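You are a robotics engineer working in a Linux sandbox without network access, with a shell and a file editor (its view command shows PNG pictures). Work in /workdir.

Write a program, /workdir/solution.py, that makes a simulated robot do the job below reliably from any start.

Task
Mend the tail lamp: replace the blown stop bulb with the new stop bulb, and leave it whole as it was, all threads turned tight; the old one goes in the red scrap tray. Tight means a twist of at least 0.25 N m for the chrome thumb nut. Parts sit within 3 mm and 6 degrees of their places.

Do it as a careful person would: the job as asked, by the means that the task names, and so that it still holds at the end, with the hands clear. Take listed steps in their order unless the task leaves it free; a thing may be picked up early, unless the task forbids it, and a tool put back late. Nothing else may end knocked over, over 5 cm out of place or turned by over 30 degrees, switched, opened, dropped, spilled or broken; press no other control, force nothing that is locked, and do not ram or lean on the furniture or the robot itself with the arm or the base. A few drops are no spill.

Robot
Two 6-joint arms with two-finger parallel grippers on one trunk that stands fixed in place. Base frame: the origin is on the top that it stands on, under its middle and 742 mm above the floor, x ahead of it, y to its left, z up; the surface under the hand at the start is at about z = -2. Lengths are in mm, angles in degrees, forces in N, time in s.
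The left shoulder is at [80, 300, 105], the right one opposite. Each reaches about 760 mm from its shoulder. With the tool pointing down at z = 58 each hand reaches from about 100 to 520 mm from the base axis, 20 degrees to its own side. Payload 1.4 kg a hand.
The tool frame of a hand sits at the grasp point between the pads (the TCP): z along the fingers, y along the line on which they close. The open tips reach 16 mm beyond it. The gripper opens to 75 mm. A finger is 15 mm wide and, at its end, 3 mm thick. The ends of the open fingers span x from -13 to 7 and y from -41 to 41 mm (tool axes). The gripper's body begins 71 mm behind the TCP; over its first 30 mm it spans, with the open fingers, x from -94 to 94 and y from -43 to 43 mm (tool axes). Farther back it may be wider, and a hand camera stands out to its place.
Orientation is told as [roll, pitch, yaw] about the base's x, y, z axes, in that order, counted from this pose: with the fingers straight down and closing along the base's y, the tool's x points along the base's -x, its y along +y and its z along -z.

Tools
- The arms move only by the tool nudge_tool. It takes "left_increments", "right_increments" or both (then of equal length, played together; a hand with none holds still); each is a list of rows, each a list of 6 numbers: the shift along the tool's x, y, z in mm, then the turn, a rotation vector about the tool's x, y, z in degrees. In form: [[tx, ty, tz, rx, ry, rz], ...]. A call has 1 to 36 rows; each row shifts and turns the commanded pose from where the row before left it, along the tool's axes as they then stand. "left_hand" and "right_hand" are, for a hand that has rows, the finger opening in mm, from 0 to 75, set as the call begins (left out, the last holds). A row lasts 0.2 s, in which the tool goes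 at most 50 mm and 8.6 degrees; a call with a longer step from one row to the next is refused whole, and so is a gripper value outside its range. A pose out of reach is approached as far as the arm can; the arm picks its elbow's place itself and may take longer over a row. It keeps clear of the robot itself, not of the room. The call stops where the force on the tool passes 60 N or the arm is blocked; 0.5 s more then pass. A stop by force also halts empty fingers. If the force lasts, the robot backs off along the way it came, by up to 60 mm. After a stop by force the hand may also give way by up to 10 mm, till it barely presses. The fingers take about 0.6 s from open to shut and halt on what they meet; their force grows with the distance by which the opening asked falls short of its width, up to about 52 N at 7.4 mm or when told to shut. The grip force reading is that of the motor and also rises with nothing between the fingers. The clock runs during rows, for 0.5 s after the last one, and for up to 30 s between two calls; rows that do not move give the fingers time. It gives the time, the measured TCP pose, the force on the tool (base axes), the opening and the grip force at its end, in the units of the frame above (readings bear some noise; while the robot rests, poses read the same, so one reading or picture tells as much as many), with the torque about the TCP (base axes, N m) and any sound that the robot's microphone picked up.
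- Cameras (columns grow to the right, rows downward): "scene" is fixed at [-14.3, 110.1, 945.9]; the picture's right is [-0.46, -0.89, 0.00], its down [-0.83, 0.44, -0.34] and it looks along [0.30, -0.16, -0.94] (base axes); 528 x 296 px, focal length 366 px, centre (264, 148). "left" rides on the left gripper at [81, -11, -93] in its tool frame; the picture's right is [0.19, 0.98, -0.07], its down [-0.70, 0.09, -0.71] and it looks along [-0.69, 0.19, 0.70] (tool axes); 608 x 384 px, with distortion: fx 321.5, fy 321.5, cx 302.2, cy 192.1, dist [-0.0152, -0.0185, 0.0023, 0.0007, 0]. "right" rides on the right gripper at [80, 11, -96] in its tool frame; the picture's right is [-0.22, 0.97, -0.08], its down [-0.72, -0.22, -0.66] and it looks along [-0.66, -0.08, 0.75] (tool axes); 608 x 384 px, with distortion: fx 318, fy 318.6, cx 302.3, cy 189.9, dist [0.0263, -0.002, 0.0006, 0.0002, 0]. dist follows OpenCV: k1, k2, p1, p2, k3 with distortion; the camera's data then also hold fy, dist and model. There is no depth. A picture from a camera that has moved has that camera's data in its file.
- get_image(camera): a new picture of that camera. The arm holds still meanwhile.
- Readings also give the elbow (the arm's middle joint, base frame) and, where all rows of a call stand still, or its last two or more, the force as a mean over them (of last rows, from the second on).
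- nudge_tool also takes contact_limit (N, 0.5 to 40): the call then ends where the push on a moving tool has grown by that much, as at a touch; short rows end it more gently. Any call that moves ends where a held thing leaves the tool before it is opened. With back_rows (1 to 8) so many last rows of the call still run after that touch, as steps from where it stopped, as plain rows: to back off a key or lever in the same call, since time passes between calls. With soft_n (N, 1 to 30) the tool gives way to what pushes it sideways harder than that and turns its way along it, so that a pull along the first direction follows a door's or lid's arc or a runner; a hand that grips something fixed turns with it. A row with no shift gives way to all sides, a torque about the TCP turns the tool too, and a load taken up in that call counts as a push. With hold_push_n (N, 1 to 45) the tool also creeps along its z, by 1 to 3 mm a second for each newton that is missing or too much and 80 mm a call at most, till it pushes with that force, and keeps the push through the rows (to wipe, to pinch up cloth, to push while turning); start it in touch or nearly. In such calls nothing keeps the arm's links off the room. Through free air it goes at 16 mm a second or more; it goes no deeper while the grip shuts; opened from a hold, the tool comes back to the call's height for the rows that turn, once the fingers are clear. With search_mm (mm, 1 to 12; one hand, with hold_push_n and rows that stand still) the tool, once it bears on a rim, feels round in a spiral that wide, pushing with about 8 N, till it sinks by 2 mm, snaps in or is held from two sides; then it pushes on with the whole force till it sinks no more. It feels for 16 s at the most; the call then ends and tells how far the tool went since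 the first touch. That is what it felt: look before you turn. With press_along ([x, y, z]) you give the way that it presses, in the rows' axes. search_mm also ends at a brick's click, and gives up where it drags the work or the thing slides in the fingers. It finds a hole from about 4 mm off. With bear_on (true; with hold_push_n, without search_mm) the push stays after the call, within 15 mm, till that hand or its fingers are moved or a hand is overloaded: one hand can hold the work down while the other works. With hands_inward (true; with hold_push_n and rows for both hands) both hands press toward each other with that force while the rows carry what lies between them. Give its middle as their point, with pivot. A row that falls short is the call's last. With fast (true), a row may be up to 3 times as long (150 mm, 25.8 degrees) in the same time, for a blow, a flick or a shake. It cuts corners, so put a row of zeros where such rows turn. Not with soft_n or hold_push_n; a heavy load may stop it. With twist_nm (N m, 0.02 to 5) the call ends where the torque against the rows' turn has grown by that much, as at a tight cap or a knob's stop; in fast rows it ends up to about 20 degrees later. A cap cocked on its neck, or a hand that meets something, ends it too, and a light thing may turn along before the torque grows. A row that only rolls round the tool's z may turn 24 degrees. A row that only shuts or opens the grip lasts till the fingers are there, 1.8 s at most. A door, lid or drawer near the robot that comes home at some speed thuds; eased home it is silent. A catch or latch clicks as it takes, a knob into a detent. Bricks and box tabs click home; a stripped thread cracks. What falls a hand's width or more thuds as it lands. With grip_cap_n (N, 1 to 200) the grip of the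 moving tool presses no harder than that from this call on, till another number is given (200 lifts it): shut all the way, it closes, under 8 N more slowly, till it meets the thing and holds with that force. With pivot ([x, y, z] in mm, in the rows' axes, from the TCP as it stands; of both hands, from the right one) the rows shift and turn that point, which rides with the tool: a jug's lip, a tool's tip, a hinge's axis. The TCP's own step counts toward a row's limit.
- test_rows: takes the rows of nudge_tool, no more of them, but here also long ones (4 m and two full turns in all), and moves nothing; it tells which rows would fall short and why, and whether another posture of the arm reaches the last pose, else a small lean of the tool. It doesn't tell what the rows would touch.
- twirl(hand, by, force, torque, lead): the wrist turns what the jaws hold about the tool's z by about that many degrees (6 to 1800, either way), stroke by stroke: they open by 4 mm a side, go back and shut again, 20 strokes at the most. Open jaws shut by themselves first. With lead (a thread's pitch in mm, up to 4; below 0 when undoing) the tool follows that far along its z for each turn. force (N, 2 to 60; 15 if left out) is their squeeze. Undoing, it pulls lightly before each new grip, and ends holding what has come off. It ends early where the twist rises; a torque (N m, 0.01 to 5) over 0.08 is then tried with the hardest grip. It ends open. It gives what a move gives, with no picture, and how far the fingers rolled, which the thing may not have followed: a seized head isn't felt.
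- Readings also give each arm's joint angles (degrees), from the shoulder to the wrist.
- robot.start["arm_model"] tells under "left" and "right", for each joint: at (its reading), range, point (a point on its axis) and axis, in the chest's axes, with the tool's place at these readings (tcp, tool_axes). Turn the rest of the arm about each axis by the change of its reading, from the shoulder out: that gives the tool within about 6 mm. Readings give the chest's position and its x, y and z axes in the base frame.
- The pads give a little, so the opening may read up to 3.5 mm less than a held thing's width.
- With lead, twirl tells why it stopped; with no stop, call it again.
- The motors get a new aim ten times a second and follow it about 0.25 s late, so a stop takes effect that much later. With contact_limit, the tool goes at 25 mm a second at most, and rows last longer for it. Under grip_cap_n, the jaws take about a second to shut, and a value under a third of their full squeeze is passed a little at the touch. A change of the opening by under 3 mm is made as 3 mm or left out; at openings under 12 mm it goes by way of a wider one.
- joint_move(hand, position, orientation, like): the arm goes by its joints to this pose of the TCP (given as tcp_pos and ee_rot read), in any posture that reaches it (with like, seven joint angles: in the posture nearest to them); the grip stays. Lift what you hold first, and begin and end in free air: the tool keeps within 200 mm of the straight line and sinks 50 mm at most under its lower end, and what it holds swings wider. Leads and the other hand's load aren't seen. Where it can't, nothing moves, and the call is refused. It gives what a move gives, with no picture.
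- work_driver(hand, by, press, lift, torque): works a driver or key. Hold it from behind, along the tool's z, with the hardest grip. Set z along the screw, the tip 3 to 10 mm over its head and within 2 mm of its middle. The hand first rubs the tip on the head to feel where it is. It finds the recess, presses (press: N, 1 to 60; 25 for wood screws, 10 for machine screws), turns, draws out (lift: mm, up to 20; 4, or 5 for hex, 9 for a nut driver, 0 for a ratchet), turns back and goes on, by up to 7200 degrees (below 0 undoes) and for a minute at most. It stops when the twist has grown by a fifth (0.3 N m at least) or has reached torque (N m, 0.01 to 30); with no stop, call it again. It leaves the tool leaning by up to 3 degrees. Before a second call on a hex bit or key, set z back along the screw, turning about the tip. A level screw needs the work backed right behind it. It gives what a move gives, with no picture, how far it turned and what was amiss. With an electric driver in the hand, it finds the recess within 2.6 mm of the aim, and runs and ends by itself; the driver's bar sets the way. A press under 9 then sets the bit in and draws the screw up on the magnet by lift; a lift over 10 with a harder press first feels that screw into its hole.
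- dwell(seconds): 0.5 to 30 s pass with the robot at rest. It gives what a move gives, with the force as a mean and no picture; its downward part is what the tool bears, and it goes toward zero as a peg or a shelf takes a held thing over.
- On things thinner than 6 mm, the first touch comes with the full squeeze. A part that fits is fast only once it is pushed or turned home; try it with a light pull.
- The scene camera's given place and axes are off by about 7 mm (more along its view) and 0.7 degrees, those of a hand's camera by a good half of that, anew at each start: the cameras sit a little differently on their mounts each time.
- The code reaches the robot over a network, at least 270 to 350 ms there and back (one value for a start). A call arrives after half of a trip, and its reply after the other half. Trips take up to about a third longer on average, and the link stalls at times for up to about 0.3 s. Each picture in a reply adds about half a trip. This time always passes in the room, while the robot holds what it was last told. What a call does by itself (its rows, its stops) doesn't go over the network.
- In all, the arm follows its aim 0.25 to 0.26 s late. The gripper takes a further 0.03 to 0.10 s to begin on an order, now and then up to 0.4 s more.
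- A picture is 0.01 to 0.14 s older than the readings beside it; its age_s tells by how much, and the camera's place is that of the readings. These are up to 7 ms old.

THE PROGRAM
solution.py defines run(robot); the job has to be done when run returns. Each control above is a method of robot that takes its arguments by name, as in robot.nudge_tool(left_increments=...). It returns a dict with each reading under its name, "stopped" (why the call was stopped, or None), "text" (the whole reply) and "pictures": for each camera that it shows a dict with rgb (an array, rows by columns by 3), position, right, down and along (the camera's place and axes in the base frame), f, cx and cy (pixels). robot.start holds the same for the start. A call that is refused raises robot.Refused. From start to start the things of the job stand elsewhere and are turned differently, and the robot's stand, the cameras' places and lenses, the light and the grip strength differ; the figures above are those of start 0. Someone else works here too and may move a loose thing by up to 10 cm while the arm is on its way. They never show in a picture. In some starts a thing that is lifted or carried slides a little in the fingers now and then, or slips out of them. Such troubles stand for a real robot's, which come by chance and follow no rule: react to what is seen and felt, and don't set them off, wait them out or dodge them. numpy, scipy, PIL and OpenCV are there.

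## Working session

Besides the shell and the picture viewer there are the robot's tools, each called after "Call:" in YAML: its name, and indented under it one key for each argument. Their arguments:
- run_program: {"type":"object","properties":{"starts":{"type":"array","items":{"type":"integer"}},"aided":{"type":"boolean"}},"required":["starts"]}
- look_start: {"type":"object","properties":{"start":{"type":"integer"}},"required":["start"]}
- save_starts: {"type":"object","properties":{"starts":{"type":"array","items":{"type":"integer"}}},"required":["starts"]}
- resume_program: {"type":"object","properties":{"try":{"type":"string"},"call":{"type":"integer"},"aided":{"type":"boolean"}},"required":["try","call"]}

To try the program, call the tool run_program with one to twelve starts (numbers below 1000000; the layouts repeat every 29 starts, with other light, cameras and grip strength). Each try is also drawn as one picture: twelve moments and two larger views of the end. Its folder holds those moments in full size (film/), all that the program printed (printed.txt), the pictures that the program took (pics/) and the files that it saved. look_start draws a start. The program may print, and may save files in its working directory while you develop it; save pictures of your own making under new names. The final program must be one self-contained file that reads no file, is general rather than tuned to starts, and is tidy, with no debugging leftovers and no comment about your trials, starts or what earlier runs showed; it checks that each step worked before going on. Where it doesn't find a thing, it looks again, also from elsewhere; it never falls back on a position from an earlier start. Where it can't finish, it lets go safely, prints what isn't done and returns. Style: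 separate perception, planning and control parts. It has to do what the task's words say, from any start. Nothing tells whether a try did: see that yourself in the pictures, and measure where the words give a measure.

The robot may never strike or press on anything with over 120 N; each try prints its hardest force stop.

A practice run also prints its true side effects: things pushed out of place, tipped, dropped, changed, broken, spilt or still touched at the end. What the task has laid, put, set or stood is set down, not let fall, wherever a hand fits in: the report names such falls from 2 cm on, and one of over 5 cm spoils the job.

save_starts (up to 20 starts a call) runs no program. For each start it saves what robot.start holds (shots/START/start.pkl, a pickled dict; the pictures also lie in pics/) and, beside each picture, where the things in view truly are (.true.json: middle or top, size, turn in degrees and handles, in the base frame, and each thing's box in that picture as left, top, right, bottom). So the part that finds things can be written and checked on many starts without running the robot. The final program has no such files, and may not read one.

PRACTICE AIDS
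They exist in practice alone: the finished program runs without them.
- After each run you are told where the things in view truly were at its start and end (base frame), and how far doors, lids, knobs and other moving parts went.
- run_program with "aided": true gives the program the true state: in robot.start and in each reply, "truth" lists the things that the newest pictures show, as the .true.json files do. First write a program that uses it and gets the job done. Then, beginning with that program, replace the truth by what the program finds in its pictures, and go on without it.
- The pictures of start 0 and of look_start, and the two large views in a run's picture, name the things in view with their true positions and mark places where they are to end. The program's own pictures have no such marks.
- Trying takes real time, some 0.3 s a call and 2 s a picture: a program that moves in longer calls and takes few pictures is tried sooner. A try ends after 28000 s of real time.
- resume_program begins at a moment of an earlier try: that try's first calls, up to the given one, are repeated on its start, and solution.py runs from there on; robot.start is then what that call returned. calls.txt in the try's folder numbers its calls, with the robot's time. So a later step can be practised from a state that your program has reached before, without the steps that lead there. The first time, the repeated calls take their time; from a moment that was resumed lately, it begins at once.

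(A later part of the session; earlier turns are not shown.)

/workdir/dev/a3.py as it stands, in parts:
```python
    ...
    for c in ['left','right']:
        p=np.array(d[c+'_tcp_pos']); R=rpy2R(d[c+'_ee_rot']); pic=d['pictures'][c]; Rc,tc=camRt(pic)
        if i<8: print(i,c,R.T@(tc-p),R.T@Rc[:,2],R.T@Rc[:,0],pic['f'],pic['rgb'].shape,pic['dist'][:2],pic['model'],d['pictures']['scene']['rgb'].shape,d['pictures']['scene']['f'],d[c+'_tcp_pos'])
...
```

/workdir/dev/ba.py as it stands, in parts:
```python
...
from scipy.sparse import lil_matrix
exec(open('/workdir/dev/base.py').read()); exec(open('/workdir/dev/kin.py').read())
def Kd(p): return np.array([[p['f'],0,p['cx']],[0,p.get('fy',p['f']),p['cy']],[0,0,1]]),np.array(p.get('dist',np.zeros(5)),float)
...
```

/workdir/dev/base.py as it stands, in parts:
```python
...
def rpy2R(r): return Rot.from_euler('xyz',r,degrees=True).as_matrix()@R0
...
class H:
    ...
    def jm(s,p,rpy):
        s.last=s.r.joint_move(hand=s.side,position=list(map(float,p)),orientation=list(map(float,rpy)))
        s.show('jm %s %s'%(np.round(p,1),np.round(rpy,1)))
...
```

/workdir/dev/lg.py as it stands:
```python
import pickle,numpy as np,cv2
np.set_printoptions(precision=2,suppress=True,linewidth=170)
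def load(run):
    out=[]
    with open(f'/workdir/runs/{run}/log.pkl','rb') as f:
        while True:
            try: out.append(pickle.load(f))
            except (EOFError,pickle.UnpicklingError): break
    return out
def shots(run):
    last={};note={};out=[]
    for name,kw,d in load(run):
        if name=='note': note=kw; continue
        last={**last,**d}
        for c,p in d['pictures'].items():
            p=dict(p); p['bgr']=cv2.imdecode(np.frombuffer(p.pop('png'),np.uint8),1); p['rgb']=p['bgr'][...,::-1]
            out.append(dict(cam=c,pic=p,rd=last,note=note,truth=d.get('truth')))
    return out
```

View /workdir/dev/m.png

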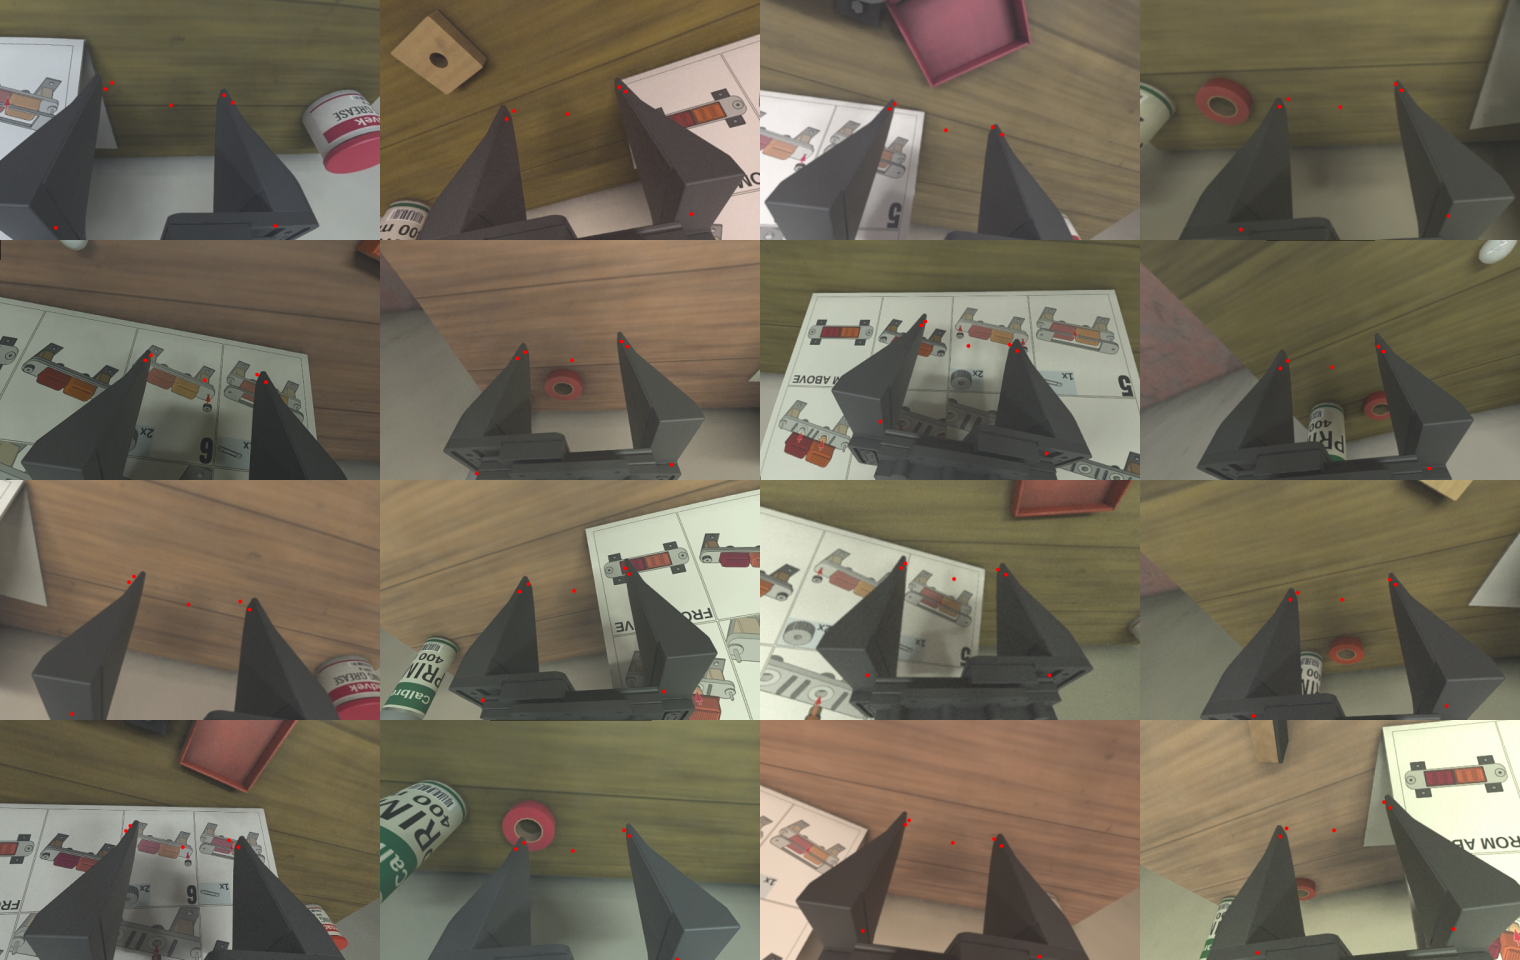

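View /workdir/dev/m2.png

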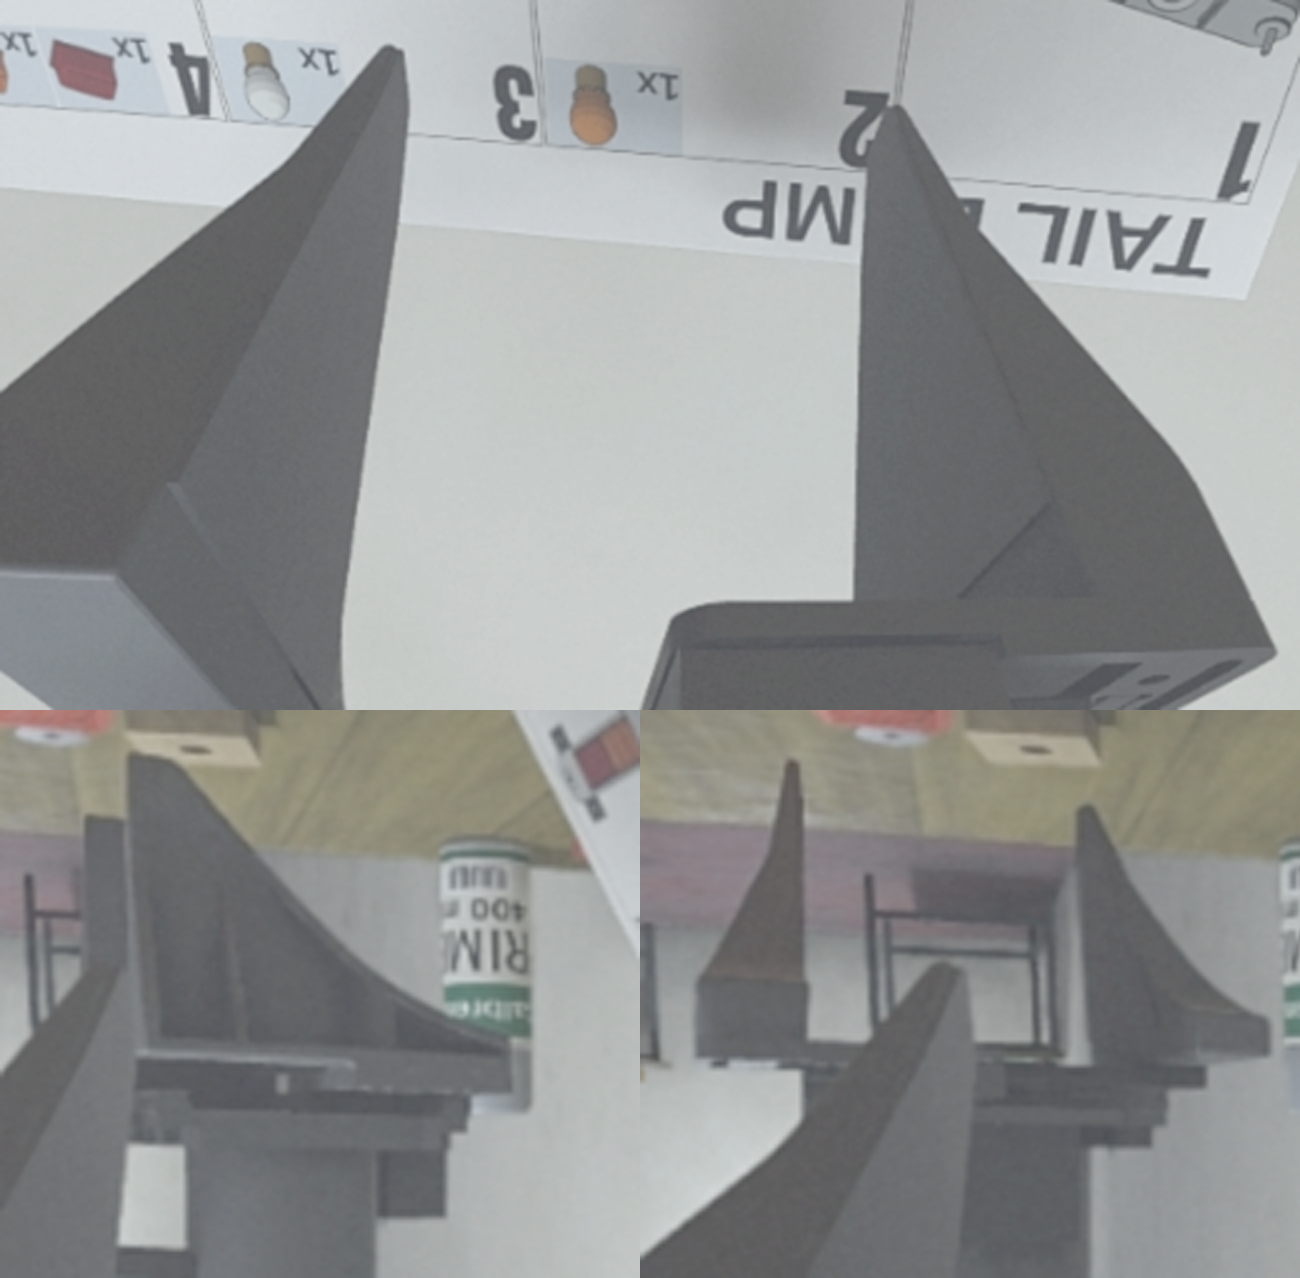

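```bash
cd /workdir; mkdir -p src; cat > src/10_geometry.py <<'EOF'
import itertools

import cv2
import numpy as np
from scipy.spatial import ConvexHull
from scipy.spatial.transform import Rotation


# ======================================================================
# Geometry: poses are 4 x 4 matrices, lengths in mm, angles in degrees
# ======================================================================

X, Y, Z = np.eye(3)


def pose(axes=np.eye(3), origin=(0, 0, 0)):
    result = np.eye(4)
    result[:3, :3] = axes
    result[:3, 3] = origin
    return result


def shift(x=0.0, y=0.0, z=0.0):
    return pose(origin=(x, y, z))


def cross_matrix(v):
    return np.array([[0, -v[2], v[1]], [v[2], 0, -v[0]], [-v[1], v[0], 0]])


def turn(axis, angle):
    k, a = cross_matrix(axis), np.radians(angle)
    return pose(np.eye(3) + np.sin(a) * k + (1 - np.cos(a)) * k @ k)


def inverse(p):
    return pose(p[:3, :3].T, -p[:3, :3].T @ p[:3, 3])


def apply(p, points):
    return np.asarray(points, float) @ p[:3, :3].T + p[:3, 3]


def unit(v):
    return v / np.maximum(np.linalg.norm(v, axis=-1, keepdims=True), 1e-12)


def from_step(step):
    """The pose made of a shift step[:3] and a rotation vector step[3:]."""
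    spin = np.asarray(step[3:], float)
    result = turn(unit(spin), np.linalg.norm(spin))
    result[:3, 3] = step[:3]
    return result


def step_between(a, b):
    """The shift and rotation vector, in the axes of pose a, that lead to pose b."""
    m = inverse(a) @ b
    return np.r_[m[:3, 3], Rotation.from_matrix(m[:3, :3]).as_rotvec(degrees=True)]


def heading(v):
    return np.degrees(np.arctan2(v[1], v[0]))


def wrap(angle, period=360.0):
    return (angle + period / 2) % period - period / 2


def angle_between(a, b):
    return np.degrees(np.arccos(np.clip(unit(a) @ unit(b), -1, 1)))


def flat_pose(x, y, z, yaw):
    return shift(x, y, z) @ turn(Z, yaw)


EOF
cat > src/20_shape.py <<'EOF'
# ======================================================================
# Perception: shapes, and how they are fitted to the edges in a picture
# ======================================================================

class Shape:
    """Convex solids and drawn lines; tells which edges are seen from where.

    Each edge holds its two ends and the normals of the faces beside it.
    """

    def __init__(self, edges=np.zeros((0, 4, 3)), sharp=np.zeros(0, bool), solids=()):
        self.edges, self.sharp, self.solids = edges, sharp, list(solids)

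    @classmethod
    def solid(cls, *corners, crease=50):
        points = np.vstack(corners).astype(float)
        hull = ConvexHull(points)
        normals = hull.equations[:, :3]
        edges = np.array([[*points[np.delete(hull.simplices[i], k)], normals[i], normals[j]]
                          for i, beside in enumerate(hull.neighbors) for k, j in enumerate(beside)
                          if j > i and normals[i] @ normals[j] < 0.99999])
        sharp = (edges[:, 2] * edges[:, 3]).sum(1) < np.cos(np.radians(crease))
        return cls(edges, sharp, [np.unique(hull.equations.round(5), axis=0)])

    @classmethod
    def line(cls, points, facing=Z, closed=True):
        points = np.asarray(points, float)
        pairs = zip(points, np.roll(points, -1, axis=0)) if closed else zip(points, points[1:])
        edges = np.array([[a, b, facing, facing] for a, b in pairs])
        return cls(edges, np.ones(len(edges), bool))

    def __add__(self, other):
        return Shape(np.vstack([self.edges, other.edges]), np.r_[self.sharp, other.sharp],
                     self.solids + other.solids)

    def blank(self):
        """The same bulk, hiding what is behind it, without edges of its own."""
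        return Shape(solids=self.solids)

    def at(self, place):
        edges = self.edges @ place[:3, :3].T
        edges[:, :2] += place[:3, 3]
        return Shape(edges, self.sharp, [planes @ inverse(place) for planes in self.solids])

    def hides(self, points, eye, slack=0.15):
        hidden = np.zeros(len(points), bool)
        for planes in self.solids:
            start = points @ planes[:, :3].T + planes[:, 3] + slack
            slope = planes[:, :3] @ eye + planes[:, 3] + slack - start
            crossing = -start / np.where(np.abs(slope) < 1e-9, 1e-9, slope)
            enter = np.where(slope <= -1e-9, crossing, 0).max(1).clip(0, None)
            leave = np.where(slope > -1e-9, crossing, 1).min(1).clip(None, 1)
            hidden |= enter < leave
        return hidden

    def contour(self, eye):
        """The ends of the edges that show as outline or crease, hidden or not."""
        front = ((eye - self.edges[:, :1]) * self.edges[:, 2:]).sum(2) > 0
        return self.edges[(front[:, 0] != front[:, 1]) | (front.all(1) & self.sharp), :2]

    def outline(self, eye, spacing=0.011):
        """Visible points on the contour, about spacing radians apart, and their tangents."""
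        ends = self.contour(eye)
        rays = unit(ends - eye)
        spans = np.linalg.norm(rays[:, 0] - rays[:, 1], axis=1)
        marks = np.arange(spacing / 2, spans.sum(), spacing)
        total = np.cumsum(spans)
        index = np.minimum(np.searchsorted(total, marks), len(spans) - 1)
        along = ends[index, 1] - ends[index, 0]
        points = ends[index, 1] - along * ((total[index] - marks) / spans[index])[:, None]
        seen = ~self.hides(points, eye)
        return points[seen], unit(along[seen])


class Picture:
    """One camera picture: its optics, its colours and its edges."""

    DIRECTIONS = 12

    def __init__(self, data):
        self.rgb = np.ascontiguousarray(data["rgb"]).astype(np.float32)
        self.size = np.array(self.rgb.shape[1::-1])
        self.focal = np.array([data["f"], data.get("fy", data["f"])], float)
        self.centre = np.array([data["cx"], data["cy"]], float) - 0.5
        self.dist = np.array(data.get("dist", np.zeros(5)), float)
        u, _, vt = np.linalg.svd(np.array([data["right"], data["down"], data["along"]]).T)
        self.stated = pose(u @ vt, data["position"])
        self.tone = cv2.GaussianBlur(np.log(self.rgb + 30), (0, 0), 0.7)
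        self.slopes = [cv2.Scharr(self.tone, -1, *order, scale=1 / 32) for order in ((1, 0), (0, 1))]
        self.grain = float(min(np.median(np.linalg.norm(s, axis=2)) for s in self.slopes))
        self._nearness = None

    def project(self, points):
        """Pixels of points given in the camera's axes."""
        flat = (points[..., :2] / np.maximum(points[..., 2:], 1)).clip(-1.6, 1.6)
        x, y = flat[..., 0], flat[..., 1]
        k1, k2, p1, p2, k3 = self.dist
        r2 = np.minimum(x * x + y * y, 2.6)
        gain = 1 + r2 * (k1 + r2 * (k2 + r2 * k3))
        bent = np.stack([x * gain + 2 * p1 * x * y + p2 * (r2 + 2 * x * x),
                         y * gain + 2 * p2 * x * y + p1 * (r2 + 2 * y * y)], -1)
        return bent * self.focal + self.centre

    def rays(self, pixels):
        """Unit rays, in the camera's axes, through pixels."""
        bent = (np.asarray(pixels, float).reshape(-1, 1, 2) - self.centre) / self.focal
        flat = cv2.undistortPoints(bent, np.eye(3), self.dist)[:, 0]
        return unit(np.c_[flat, np.ones(len(flat))])

    def shows(self, points, border=3):
        pixels = self.project(points)
        return ((pixels > border) & (pixels < self.size - 1 - border)).all(-1) & (points[..., 2] > 15)

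    @staticmethod
    def sample(image, pixels):
        grid = np.atleast_3d(pixels.T).T if pixels.ndim < 3 else pixels
        values = cv2.remap(image, np.ascontiguousarray(grid, np.float32), None, cv2.INTER_LINEAR,
                           borderMode=cv2.BORDER_REPLICATE)
        return values.reshape(pixels.shape[:-1] + image.shape[2:])

    def clarity(self, strength):
        """From 0 for an edge lost in the grain to 1 for a plain one."""
        excess = np.maximum(strength - 1.3 * self.grain, 0)
        return excess / (excess + self.grain + 0.006)

    def nearness(self):
        """For a wide and a narrow reach and each direction: how near a clear edge is."""
        if self._nearness is None:
            wide, narrow = [], []
            dx, dy = np.meshgrid(np.arange(-4, 5), np.arange(-4, 5))
            for a in np.arange(self.DIRECTIONS) * np.pi / self.DIRECTIONS:
                c, s = float(np.cos(a)), float(np.sin(a))
                kernel = np.exp(-(dx * c + dy * s) ** 2 / 0.5 - (dy * c - dx * s) ** 2 / 7).astype(np.float32)
                gx, gy = (cv2.filter2D(slope, -1, kernel / kernel.sum()) for slope in self.slopes)
                across = np.sqrt(np.square(gx * c + gy * s) @ np.ones(3, np.float32))
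                along = np.sqrt(np.square(gy * c - gx * s) @ np.ones(3, np.float32))
                beside = [cv2.warpAffine(across, np.float32([[1, 0, k * c], [0, 1, k * s]]), tuple(self.size))
                          for k in (-1, 1)]
                near = self.clarity(across) * ((across >= np.maximum(*beside)) & (across > 2.2 * along))
                narrow.append(cv2.GaussianBlur(cv2.dilate(near, np.ones((3, 3))), (0, 0), 0.9))
                for _ in range(6):
                    near = np.maximum(near, 0.8 * cv2.dilate(near, np.ones((3, 3))))
                wide.append(near)
            self._nearness = np.array([wide, narrow], np.float16)
        return self._nearness

    def edges_across(self, pixels, normals, reach):
        """Offset along each normal to the likeliest edge within reach, and its clarity."""
        steps = np.arange(-reach - 0.5, reach + 0.75, 0.5)
        tangents = normals @ [[0, 1], [-1, 0]]
        line = pixels[:, None] + steps[:, None] * normals[:, None]
        gx, gy = (sum(self.sample(slope, line + k * tangents[:, None]) for k in (-1.4, 0, 1.4)) / 3
                  for slope in self.slopes)
        across, along = (np.linalg.norm(gx * v[:, 0, None, None] + gy * v[:, 1, None, None], axis=2)
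                         for v in (normals, tangents))
        across = cv2.GaussianBlur(across, (3, 1), 0)
        before, here, after = across[:, :-2], across[:, 1:-1], across[:, 2:]
        clarity = self.clarity(here) * ((here > before) & (here >= after) & (here > 1.5 * along[:, 1:-1]))
        offsets = steps[1:-1] + (0.25 * (after - before) / np.maximum(2 * here - before - after, 1e-9)).clip(-1, 1)
        best = np.arange(len(pixels)), (clarity * np.exp(-(offsets / reach) ** 2)).argmax(1)
        return offsets[best], clarity[best]


class Trace:
    """A shape's visible outline in a picture, and how it moves with the shape's pose."""

    def __init__(self, picture, shape, place, screen):
        points, tangents = shape.outline(inverse(place)[:3, 3])
        seen = apply(place, points)
        keep = picture.shows(seen) & ~screen.hides(seen, np.zeros(3))
        self.points, tangents, seen = points[keep], tangents[keep], seen[keep]
        self.pixels = picture.project(seen)
        by_axis = np.stack([picture.project(seen + 0.01 * axis) - self.pixels for axis in place[:3, :3].T], 2) * 100
        self.normals = unit(np.einsum("nij,nj->ni", by_axis, tangents)) @ [[0, 1], [-1, 0]]
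        self.motion = np.concatenate([by_axis, np.radians(np.cross(self.points[:, None], by_axis))], 2)


class Fit:
    """The pose of a shape in the camera's axes that lays its outline on the picture's edges.

    The pose is guess @ from_step(spread @ u), where u has unit variance beforehand.
    screen is what else, in the camera's axes, may hide the shape.
    """

    EDGE_SIGMA = 0.8

    def __init__(self, picture, shape, guess, spread, screen=Shape(), tries=4):
        self.picture, self.shape, self.guess, self.spread, self.screen = picture, shape, guess, spread, screen
        self.place, self.merit, self.match, self.count, self.strain = guess, -np.inf, 0.0, 0, 0.0
        self.information = np.zeros((6, 6))
        for seed in self._seeds(tries):
            self._refine(seed)

    def _seeds(self, tries):
        """Rough poses from a random search that narrows round by round."""
        trace = Trace(self.picture, self.shape, self.guess, self.screen)
        count = len(trace.pixels)
        if count < 8:
            return []
        seeds = [np.zeros(self.spread.shape[1])]
        some = slice(None, None, 1 + count // 220)
        pixels, motion = trace.pixels[some], trace.motion[some] @ self.spread
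        metric = np.einsum("nij,nik->jk", motion, motion) / len(pixels)
        if np.trace(metric) < 1.5 ** 2 or not tries:
            return seeds
        angles = np.arctan2(trace.normals[some, 1], trace.normals[some, 0])
        direction = np.round(angles * Picture.DIRECTIONS / np.pi).astype(int) % Picture.DIRECTIONS
        rng = np.random.default_rng(0)
        best = np.array(seeds)
        for level, reach, keep in ((0, 1e3, 60), (0, 4, 40), (0, 2.5, 30), (1, 1.5, 16), (1, 0.8, tries)):
            scatter = np.linalg.cholesky(np.linalg.inv(metric / reach ** 2 + np.eye(len(metric)) / 1.5))
            trials = np.vstack([best, np.repeat(best, 4000 // len(best), axis=0)])
            trials[len(best):] += rng.normal(size=trials[len(best):].shape) @ scatter.T
            moved = pixels + (trials @ motion.reshape(-1, len(metric)).T).reshape(len(trials), -1, 2)
            moved = (moved + 0.5).astype(int).clip(0, self.picture.size - 1)
            scores = self.picture.nearness()[level][direction, moved[..., 1], moved[..., 0]].mean(1, dtype=float)
            scores -= 0.003 * (trials ** 2).sum(1)
            best = []
            while len(best) < keep and scores.max() > -np.inf:
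                best.append(trials[scores.argmax()])
                apart = trials - best[-1]
                scores[((apart @ metric) * apart).sum(1) < 2.0 ** 2] = -np.inf
            best = np.array(best)
        return seeds + list(best)

    def _refine(self, u):
        for reach in (3.5, 3, 2.5, 2, 2, 1.5, 1.5, 1.5):
            trace = Trace(self.picture, self.shape, self.guess @ from_step(self.spread @ u), self.screen)
            if len(trace.pixels) < 8:
                return
            offsets, clarity = self.picture.edges_across(trace.pixels, trace.normals, reach)
            weights = clarity ** 2 / (1 + (offsets / (0.4 * reach)) ** 2) / self.EDGE_SIGMA ** 2
            rows = np.einsum("ni,nij->nj", trace.normals, trace.motion)
            information = rows.T @ (rows * weights[:, None])
            u = u + np.linalg.solve(self.spread.T @ information @ self.spread + np.eye(len(u)),
                                    self.spread.T @ rows.T @ (weights * offsets) - u)
        support = clarity * np.exp(-(offsets / 1.2) ** 2)
        merit = support.sum() / (len(support) + 10) - 0.002 * u @ u
        if merit > self.merit:
            self.place, self.information = self.guess @ from_step(self.spread @ u), information
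            self.merit, self.match, self.count = merit, support.mean(), len(support)
            self.strain = np.linalg.norm(u)


def ring(radius, z=0.0, x=0.0, y=0.0, corners=24, phase=0.0):
    a = np.radians(phase) + np.arange(corners) * 2 * np.pi / corners
    return np.c_[x + radius * np.cos(a), y + radius * np.sin(a), np.full(corners, z)]


def oblong(half_x, half_y, z=0.0, radius=0.0):
    """A level rectangle round the z axis, its corners rounded with that radius."""
    arc = np.radians(np.linspace(0, 90, 6 if radius else 1))
    return np.array([[sx * (half_x - radius) + radius * np.cos(a + k * np.pi / 2),
                      sy * (half_y - radius) + radius * np.sin(a + k * np.pi / 2), z]
                     for k, (sx, sy) in enumerate([(1, 1), (-1, 1), (-1, -1), (1, -1)]) for a in arc])


def block(half_x, half_y, low, high, radius=0.0):
    return Shape.solid(oblong(half_x, half_y, low, radius), oblong(half_x, half_y, high, radius))


def lathed(*profile, **options):
    """A convex solid of revolution through the (radius, z) pairs."""
    return Shape.solid(*(ring(radius, z) for radius, z in profile), **options)


EOF
cat > dev/sf.py <<'EOF'
# offline shape fitting helpers
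from lg import *
import os
exec(open('/workdir/dev/base.py').read()); exec(open('/workdir/dev/kin.py').read())
exec(open('/workdir/src/10_geometry.py').read()); exec(open('/workdir/src/20_shape.py').read())
def tool_of(rd,c): return pose(rpy2R(rd[c+'_ee_rot']),rd[c+'_tcp_pos'])
def draw(pic,items,sc=2,crop=None,gamma=0.8):
    im=cv2.resize((255*(pic.rgb[...,::-1]/255)**gamma).astype(np.uint8),None,fx=sc,fy=sc,interpolation=cv2.INTER_CUBIC); allp=[]
    for shape,place,screen in items:
        t=Trace(pic,shape,place,screen)
        if len(t.pixels)==0: continue
        o,c=pic.edges_across(t.pixels,t.normals,1.5); allp.append(t.pixels)
        for p,oo,cc in zip(t.pixels,o,c): cv2.circle(im,tuple(int(v) for v in ((p+0.5)*sc-0.5)*16),18,(0,255,0) if cc>0.3 and abs(oo)<0.8 else (255,0,255),-1,cv2.LINE_AA,4)
    if crop is not None and allp:
        c=(np.vstack(allp).min(0)+np.vstack(allp).max(0))/2*sc
        im=cv2.getRectSubPix(im,crop,(float(int(c[0]))+.5,float(int(c[1]))+.5))
    return im
def grid(ims,cols,out='/workdir/dev/m.png'):
    ims=list(ims)
    while len(ims)%cols: ims.append(np.zeros_like(ims[0]))
    cv2.imwrite(out,np.vstack([np.hstack(ims[i:i+cols]) for i in range(0,len(ims),cols)]))
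def nearest_on(ends,pts):
    d=ends[:,1]-ends[:,0]; t=(((pts[:,None]-ends[:,0])*d).sum(2)/(d*d).sum(1)).clip(0,1); q=ends[:,0]+t[...,None]*d
    i=((q-pts[:,None])**2).sum(2).argmin(1); return q[np.arange(len(pts)),i]
def shape_fit(obs,make,par,sig,iters=4,reach=2.0):
    """obs: dicts pic,guess,spread,u,screen,key; make(par,key)->Shape"""
    names=list(sig); p0=dict(par); par=dict(par)
    for it in range(iters):
        cache={}; Hh=np.diag([1/sig[n]**2 for n in names]); g=np.array([(p0[n]-par[n])/sig[n]**2 for n in names]); res=[]; back=[]
        for o in obs:
            k=o.get('key')
            if k not in cache: cache[k]=[make(par,k)]+[make({**par,n:par[n]+0.01},k) for n in names]
            sh=cache[k]; pic=o['pic']; pl=o['guess']@from_step(o['spread']@o['u']); t=Trace(pic,sh[0],pl,o['screen'])
            if len(t.pixels)<8: continue
            off,cl=pic.edges_across(t.pixels,t.normals,reach); w=cl**2/(1+(off/(0.4*reach))**2)/0.64; eye=inverse(pl)[:3,3]
            A=np.einsum('ni,nij->nj',t.normals,t.motion)@o['spread']
            B=np.array([((pic.project(apply(pl,nearest_on(s.contour(eye),t.points)))-t.pixels)*t.normals).sum(1)*100 for s in sh[1:]]).T
            w=w*(np.abs(B).max(1)<12)
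            AA=np.linalg.inv(A.T@(A*w[:,None])+np.eye(A.shape[1])); AB=A.T@(B*w[:,None]); ga=A.T@(w*off)-o['u']
            Hh+=B.T@(B*w[:,None])-AB.T@AA@AB; g+=B.T@(w*off)-AB.T@AA@ga; back.append((o,AA,AB,ga)); res.append((cl*np.exp(-(off/1.2)**2)).mean()); o['match']=res[-1]
        d=np.linalg.solve(Hh,g)
        for n,x in zip(names,d): par[n]+=x
        for o,AA,AB,ga in back: o['u']=o['u']+AA@(ga-AB@d); o['place']=o['guess']@from_step(o['spread']@o['u'])
        print('it',it,'match',np.mean(res).round(3),'step',np.abs(d).max().round(2),flush=True)
    sd=np.sqrt(np.diag(np.linalg.inv(Hh)))
    print({n:round(float(v),2) for n,v in par.items()}); print('sd>0.15',{n:round(float(s),2) for n,s in zip(names,sd) if s>0.15})
    return par
def mkobs(pic,shape,guess,spread,screen=Shape(),key=None,**kw):
    f=Fit(pic,shape,guess,spread,screen,**kw); pic._nearness=None
    return dict(pic=pic,guess=guess,spread=spread,u=np.linalg.lstsq(spread,step_between(guess,f.place),rcond=None)[0],screen=screen,key=key,match=f.match,count=f.count,place=f.place,info=f.information)
EOF
cat > dev/f1.py <<'EOF'
from sf import *
par=dict(xt=7,zt=16,t0=3,t1=8,z1=-12,t2=20,x2=7,xa=-5,za=16,xb=-22,xc=-38,xd=-55,y0=0,yd=0)
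def make(p,w):
    s=Shape()
    for sg in (1,-1):
        P=np.array([[p['x2'],p['t2'],-40],[(p['xt']+p['x2'])/2,p['t1'],p['z1']],[p['xt'],p['t0'],p['zt']],[p['xt'],p['y0'],p['zt']],[p['xa'],p['y0'],p['za']],[p['xb'],p['y0'],-5],[p['xc'],p['y0'],-25],[p['xd'],p['y0']+p['yd'],-42]])
        s=s+Shape.line((P+[0,w/2,0])*[1,sg,1],X,False)
    return s
obs=[]; sp=np.diag([2.5]*3+[0.3]*3)
t0=time.time()
def ob(rd,c,pic,par):
    pic=Picture(pic); g=inverse(pic.stated)@tool_of(rd,c); eye=inverse(g)[:3,3]
    S=np.eye(6); S[:3,3:]=cross_matrix(eye)*np.pi/180
    return mkobs(pic,make(par,rd[c+'_gripper_width']),g,S@sp,key=rd[c+'_gripper_width'])
if __name__=='__main__':
  for rnd in range(2):
    obs=[]
    for i in range(12 if rnd==0 else 40):
        d=pickle.load(open(f'/workdir/shots/{i}/start.pkl','rb'))
        for c in ['left','right']: obs.append(ob(d,c,d['pictures'][c],par))
    print(time.time()-t0,np.array([o['match'] for o in obs]))
    par=shape_fit(obs,make,par,{k:3 for k in par},8,4.0 if rnd==0 else 2.0)
  U=np.array([sp@o['u'] for o in obs]); print(U.mean(0),U.std(0))
  grid([draw(o['pic'],[(make(par,75),o['place'],Shape())],1.3,(640,400)) for o in obs[:4]],2)
EOF
cd dev; python3 f1.py
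```

```text
12.431499481201172 [0.64 0.63 0.67 0.58 0.75 0.67 0.67 0.67 0.67 0.68 0.65 0.68 0.71 0.59 0.67 0.73 0.64 0.6  0.66 0.65 0.68 0.65 0.67 0.65]
it 0 match 0.665 step 8.29
it 1 match 0.773 step 4.28
it 2 match 0.798 step 2.57
it 3 match 0.838 step 2.92
it 4 match 0.845 step 0.92
it 5 match 0.848 step 0.68
it 6 match 0.849 step 0.53
it 7 match 0.852 step 0.32
{'xt': 8.08, 'zt': 10.15, 't0': 1.03, 't1': 4.91, 'z1': -17.31, 't2': 12.92, 'x2': 11.01, 'xa': -2.47, 'za': 11.07, 'xb': -16.34, 'xc': -29.32, 'xd': -46.05, 'y0': -1.4, 'yd': 1.45}
sd>0.15 {'xt': 0.64, 'zt': 0.63, 't0': 0.28, 't1': 0.3, 'z1': 0.5, 't2': 0.43, 'x2': 0.62, 'xa': 0.72, 'za': 0.64, 'xb': 1.01, 'xc': 0.96, 'xd': 1.13, 'y0': 0.25}
49.10540270805359 [0.85 0.78 0.89 0.81 0.89 0.88 0.86 0.86 0.87 0.87 0.86 0.87 0.86 0.8  0.9  0.89 0.82 0.79 0.85 0.84 0.88 0.81 0.84 0.89 0.89 0.89 0.86 0.84 0.86 0.89 0.9  0.88 0.82
 0.83 0.89 0.82 0.9  0.81 0.89 0.81 0.89 0.87 0.86 0.85 0.82 0.9  0.87 0.89 0.88 0.8  0.85 0.92 0.9  0.91 0.92 0.87 0.89 0.88 0.83 0.74 0.9  0.89 0.84 0.91 0.9  0.88
 0.89 0.83 0.89 0.89 0.88 0.85 0.88 0.83 0.89 0.85 0.87 0.78 0.85 0.78]
it 0 match 0.861 step 4.0
it 1 match 0.863 step 1.75
it 2 match 0.864 step 1.79
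it 3 match 0.864 step 0.7
it 4 match 0.865 step 0.5
it 5 match 0.865 step 0.4
it 6 match 0.865 step 0.14
it 7 match 0.866 step 0.28
{'xt': 12.54, 'zt': 5.02, 't0': -0.59, 't1': 3.33, 'z1': -21.03, 't2': 10.16, 'x2': 14.68, 'xa': 2.81, 'za': 5.8, 'xb': -7.51, 'xc': -21.11, 'xd': -37.54, 'y0': -2.91, 'yd': 1.42}
sd>0.15 {'xt': 0.35, 'zt': 0.35, 't0': 0.15, 't1': 0.17, 'z1': 0.28, 't2': 0.25, 'x2': 0.34, 'xa': 0.4, 'za': 0.36, 'xb': 0.57, 'xc': 0.54, 'xd': 0.63}
[ 0.29  0.2   0.56 -0.01  0.02 -0.05] [3.32 2.4  3.73 0.34 0.21 0.21]
```

View /workdir/dev/m.png

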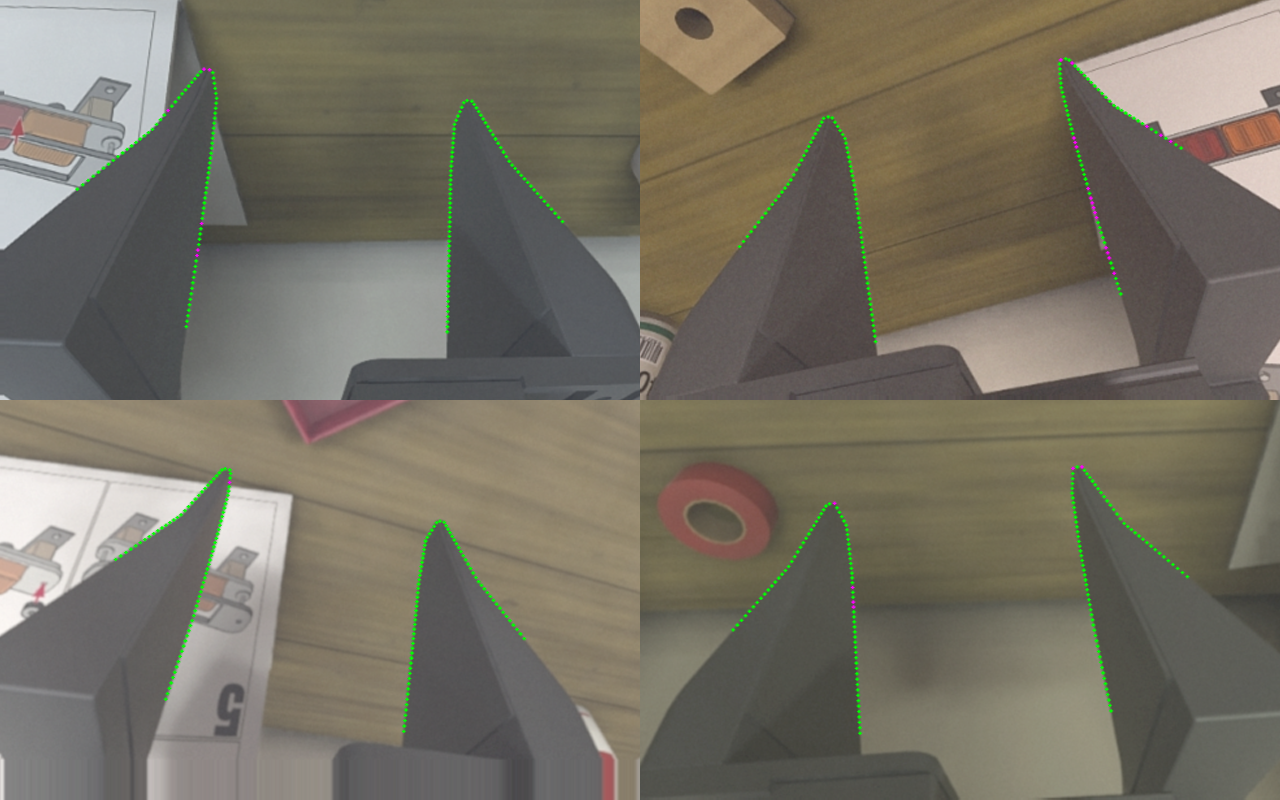

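```bash
cd /workdir/dev; python3 - <<'EOF'
s=open('sf.py').read()
a=s.index("            AA=np.linalg.inv(A.T"); b=s.index("        d=np.linalg.solve(Hh,g)")
s=s[:a]+"""            G.setdefault(o.get('group',id(o)),[]).append((o,A,B,w,off)); res.append((cl*np.exp(-(off/1.2)**2)).mean()); o['match']=res[-1]
        for L in G.values():
            os_=[l[0] for l in L]; A,B,w,off=[np.concatenate([l[i] for l in L]) for i in (1,2,3,4)]
            AA=np.linalg.inv(A.T@(A*w[:,None])+np.eye(A.shape[1])); AB=A.T@(B*w[:,None]); ga=A.T@(w*off)-os_[0]['u']
            Hh+=B.T@(B*w[:,None])-AB.T@AA@AB; g+=B.T@(w*off)-AB.T@AA@ga; back+=[(o,AA,AB,ga) for o in os_]
"""+s[b:]
s=s.replace("res=[]; back=[]","res=[]; back=[]; G={}")
open('sf.py','w').write(s)
EOF
cat > f2.py <<'EOF'
from f1 import *
par={'xt': 5.0, 'zt': 14.5, 't0': 2.6, 't1': 6.5, 'z1': -14, 't2': 15, 'x2': 8.01, 'xa': -6, 'za': 15.0, 'xb': -24, 'xc': -36, 'xd': -54, 'y0': 0, 'yd': 1.45}
obs=[]
for run in ['005_start0','005_start4','005_start9']:
    S=shots(run)
    for c in ['left','right']:
        L=[s for s in S if s['cam']==c][:14]; o0=ob(L[0]['rd'],c,L[0]['pic'],par)
        print([s['rd'][c+'_gripper_width'] for s in L])
        for s in L:
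            w=s['rd'][c+'_gripper_width']
            if w>10: obs.append({**o0,'pic':Picture(s['pic']),'key':w,'group':(run,c)})
for i in range(1,30):
    d=pickle.load(open(f'/workdir/shots/{i}/start.pkl','rb'))
    for c in ['left','right']: obs.append(ob(d,c,d['pictures'][c],par))
par=shape_fit(obs,make,par,{k:3 for k in par},5,5.0)
par=shape_fit(obs,make,par,{k:3 for k in par},6,2.0)
print([(o['key'],round(float(o['match']),2)) for o in obs[:24]])
U=np.array([sp@o['u'] for o in obs[-58:]]); print(U.mean(0),U.std(0))
S=shots('005_start0'); s=[s for s in S if s['cam']=='left'][4]; obs[0].update(pic=Picture(s['pic']),key=s['rd']['left_gripper_width'])
grid([draw(o['pic'],[(make(par,o['key']),o['place'],Shape())],2,(640,400)) for o in obs[:4]],2)
EOF
python3 f2.py
```

```text
[75.0, 75.0, 50.0, 25.0, 0.0, 75.0, 75.0, 75.0, 75.0, 75.0, 50.0, 25.0, 0.0, 0.0]
[75.0, 75.0, 50.0, 25.0, 0.0, 75.0, 75.0, 75.0, 75.0, 75.0, 50.0, 25.0, 0.0, 0.0]
[74.9, 74.9, 49.9, 25.0, 0.0, 74.9, 74.9, 74.9, 74.9, 74.9, 49.9, 25.0, 0.0, 0.0]
[74.9, 74.9, 49.9, 25.0, 0.0, 74.9, 74.9, 74.9, 74.9, 74.9, 49.9, 25.0, 0.0, 0.0]
[75.1, 75.1, 50.0, 25.0, 0.0, 74.9, 74.9, 74.9, 74.9, 74.9, 49.9, 24.8, 0.0, 0.0]
[75.1, 75.1, 50.0, 25.0, 0.0, 75.1, 75.1, 75.1, 75.1, 75.1, 50.0, 25.0, 0.0, 0.0]
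it 0 match 0.74 step 2.42
it 1 match 0.809 step 2.04
it 2 match 0.822 step 1.15
it 3 match 0.827 step 0.68
it 4 match 0.828 step 0.25
{'xt': 5.49, 'zt': 9.43, 't0': 2.99, 't1': 7.51, 'z1': -18.8, 't2': 15.53, 'x2': 7.34, 'xa': -5.46, 'za': 10.36, 'xb': -19.06, 'xc': -32.08, 'xd': -50.28, 'y0': 0.45, 'yd': 1.83}
sd>0.15 {'xt': 0.27, 'zt': 0.21, 'z1': 0.21, 'x2': 0.27, 'xa': 0.29, 'za': 0.22, 'xb': 0.31, 'xc': 0.3, 'xd': 0.38}
it 0 match 0.829 step 0.83
it 1 match 0.828 step 0.23
it 2 match 0.828 step 0.17
it 3 match 0.827 step 0.13
it 4 match 0.826 step 0.06
it 5 match 0.826 step 0.09
{'xt': 5.47, 'zt': 10.59, 't0': 3.03, 't1': 7.54, 'z1': -17.79, 't2': 15.93, 'x2': 7.39, 'xa': -5.63, 'za': 11.6, 'xb': -20.02, 'xc': -33.06, 'xd': -51.41, 'y0': 0.53, 'yd': 1.89}
sd>0.15 {'xt': 0.3, 'zt': 0.21, 'z1': 0.21, 'x2': 0.3, 'xa': 0.31, 'za': 0.22, 'xb': 0.34, 'xc': 0.33, 'xd': 0.41}
[(75.0, 0.84), (75.0, 0.89), (50.0, 0.78), (25.0, 0.74), (75.0, 0.86), (75.0, 0.86), (75.0, 0.83), (75.0, 0.84), (75.0, 0.83), (50.0, 0.82), (25.0, 0.71), (75.0, 0.77), (75.0, 0.8), (50.0, 0.77), (25.0, 0.69), (75.0, 0.83), (75.0, 0.82), (75.0, 0.83), (75.0, 0.88), (75.0, 0.89), (50.0, 0.84), (25.0, 0.72), (74.9, 0.85), (74.9, 0.82)]
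[ 0.08  0.47  5.01 -0.03  0.14 -0.04] [3.36 2.33 3.96 0.28 0.2  0.21]
```

View /workdir/dev/m.png

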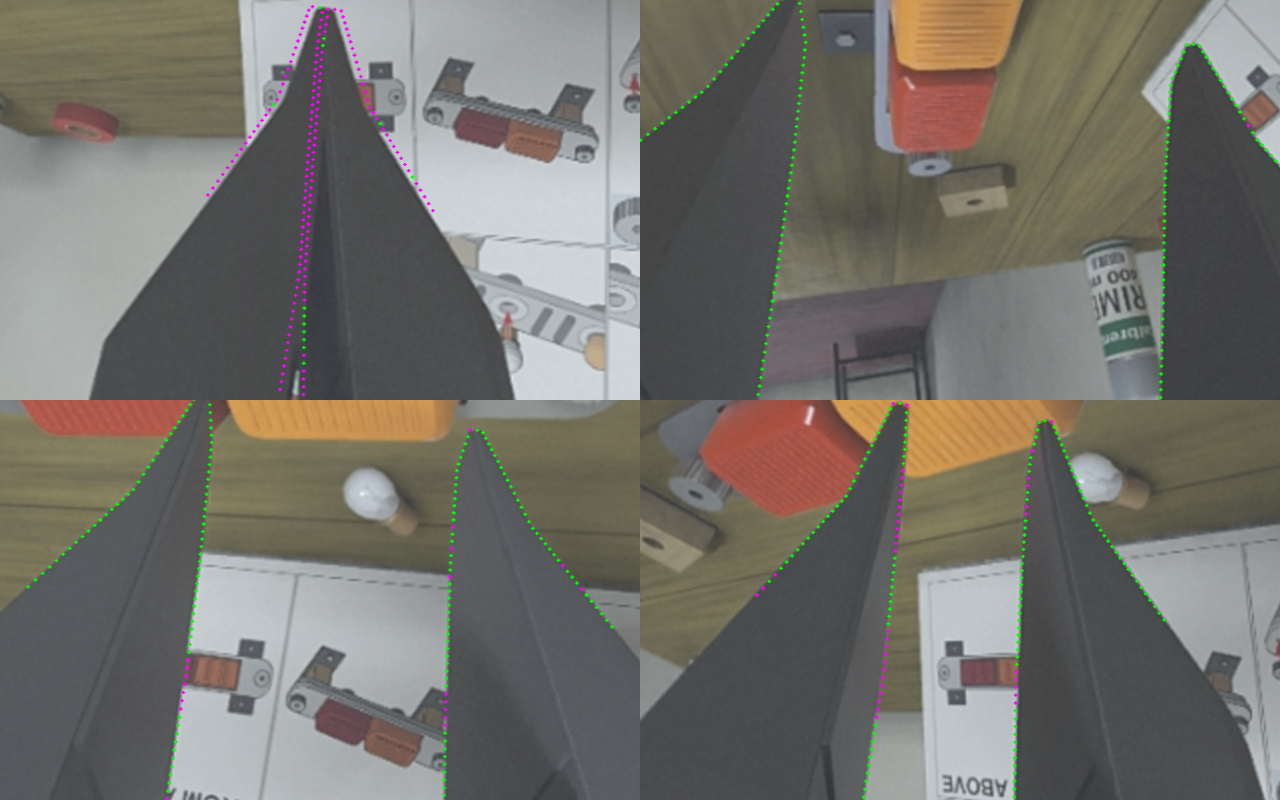

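```bash
cd /workdir/dev; cat > f3.py <<'EOF'
import f1
from f1 import *
par={'xt': 5.47, 'zt': 15.59, 't0': 3.03, 't1': 7.54, 'z1': -12.79, 't2': 15.93, 'x2': 7.39, 'xa': -5.63, 'za': 16.6, 'xb': -20.02, 'xc': -33.06, 'xd': -51.41, 'y0': 0.0, 'yd': 1.89,'yb':0.5,'yc':1,'w50':0,'w25':0,'w0':-0.8,'dz':0,'dx':0}
def make(p,w):
    s=Shape(); k=int(round(w/25)); h=w/2+[p['w0'],p['w25'],p['w50'],0][k]
    for sg in (1,-1):
        P=np.array([[p['x2'],p['t2'],-35],[(p['xt']+p['x2'])/2,p['t1'],p['z1']],[p['xt'],p['t0'],p['zt']],[p['xt'],p['y0'],p['zt']],[p['xa'],p['y0'],p['za']],[p['xb'],p['yb'],0],[p['xc'],p['yc'],-20],[p['xd'],p['yd'],-37]])
        if k==0: P=P[:3]
        s=s+Shape.line((P+[p['dx']*(1-w/75),h,p['dz']*(1-w/75)])*[1,sg,1],X,False)
    return s
f1.make=make
obs=[]
for run in ['005_start0','005_start4','005_start9']:
    S=shots(run)
    for c in ['left','right']:
        L=[s for s in S if s['cam']==c][:14]; o0=ob(L[0]['rd'],c,L[0]['pic'],par)
        for s in L: obs.append({**o0,'pic':Picture(s['pic']),'key':round(s['rd'][c+'_gripper_width']),'group':(run,c)})
for i in range(1,40):
    d=pickle.load(open(f'/workdir/shots/{i}/start.pkl','rb'))
    for c in ['left','right']: obs.append({**ob(d,c,d['pictures'][c],par),'key':75})
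par=shape_fit(obs,make,par,{k:1 for k in par},6,3.0)
par=shape_fit(obs,make,par,{k:1 for k in par},6,2.0)
print([(o['key'],round(float(o['match']),2)) for o in obs[:24]])
U=np.array([sp@o['u'] for o in obs[-78:]]); print(U.mean(0),U.std(0)); print(U[::2].mean(0),U[1::2].mean(0)); print(np.corrcoef(U[:,:3].T))
grid([draw(o['pic'],[(make(par,o['key']),o['place'],Shape())],2,(500,400)) for o in obs[2:5]],3)
EOF
python3 f3.py
```

```text
it 0 match 0.734 step 2.42
it 1 match 0.868 step 0.33
it 2 match 0.869 step 0.1
it 3 match 0.869 step 0.02
it 4 match 0.87 step 0.1
it 5 match 0.869 step 0.1
{'xt': 6.69, 'zt': 14.14, 't0': 2.54, 't1': 7.36, 'z1': -12.71, 't2': 16.61, 'x2': 6.89, 'xa': -4.07, 'za': 14.22, 'xb': -17.2, 'xc': -35.43, 'xd': -50.88, 'y0': -0.22, 'yd': 2.2, 'yb': -0.14, 'yc': 1.13, 'w50': 0.07, 'w25': 0.11, 'w0': -0.86, 'dz': -0.13, 'dx': -0.01}
sd>0.15 {'xt': 0.26, 'zt': 0.22, 'z1': 0.2, 't2': 0.17, 'x2': 0.26, 'xa': 0.29, 'za': 0.23, 'xb': 0.37, 'xc': 0.38, 'xd': 0.39}
it 0 match 0.869 step 0.6
it 1 match 0.87 step 0.04
it 2 match 0.87 step 0.07
it 3 match 0.87 step 0.03
it 4 match 0.87 step 0.07
it 5 match 0.87 step 0.01
{'xt': 6.97, 'zt': 13.84, 't0': 2.41, 't1': 7.21, 'z1': -12.97, 't2': 16.33, 'x2': 7.21, 'xa': -3.77, 'za': 13.93, 'xb': -16.63, 'xc': -34.83, 'xd': -50.22, 'y0': -0.32, 'yd': 2.05, 'yb': -0.26, 'yc': 1.0, 'w50': 0.13, 'w25': 0.23, 'w0': -0.73, 'dz': 0.05, 'dx': -0.13}
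sd>0.15 {'xt': 0.26, 'zt': 0.23, 'z1': 0.21, 't2': 0.18, 'x2': 0.26, 'xa': 0.29, 'za': 0.24, 'xb': 0.38, 'xc': 0.39, 'xd': 0.39}
[(75, 0.86), (75, 0.9), (50, 0.84), (25, 0.91), (0, 0.95), (75, 0.88), (75, 0.85), (75, 0.85), (75, 0.85), (75, 0.85), (50, 0.87), (25, 0.85), (0, 0.81), (0, 0.79), (75, 0.8), (75, 0.82), (50, 0.81), (25, 0.82), (0, 0.91), (75, 0.86), (75, 0.84), (75, 0.85), (75, 0.89), (75, 0.92)]
[ 0.26  0.32 -0.31 -0.02 -0.01 -0.05] [3.63 2.2  4.07 0.22 0.18 0.17]
[-0.88  0.53  0.52  0.03  0.01 -0.07] [ 1.39  0.11 -1.14 -0.06 -0.02 -0.02]
[[ 1.   -0.12 -0.62]
 [-0.12  1.    0.03]
 [-0.62  0.03  1.  ]]
```

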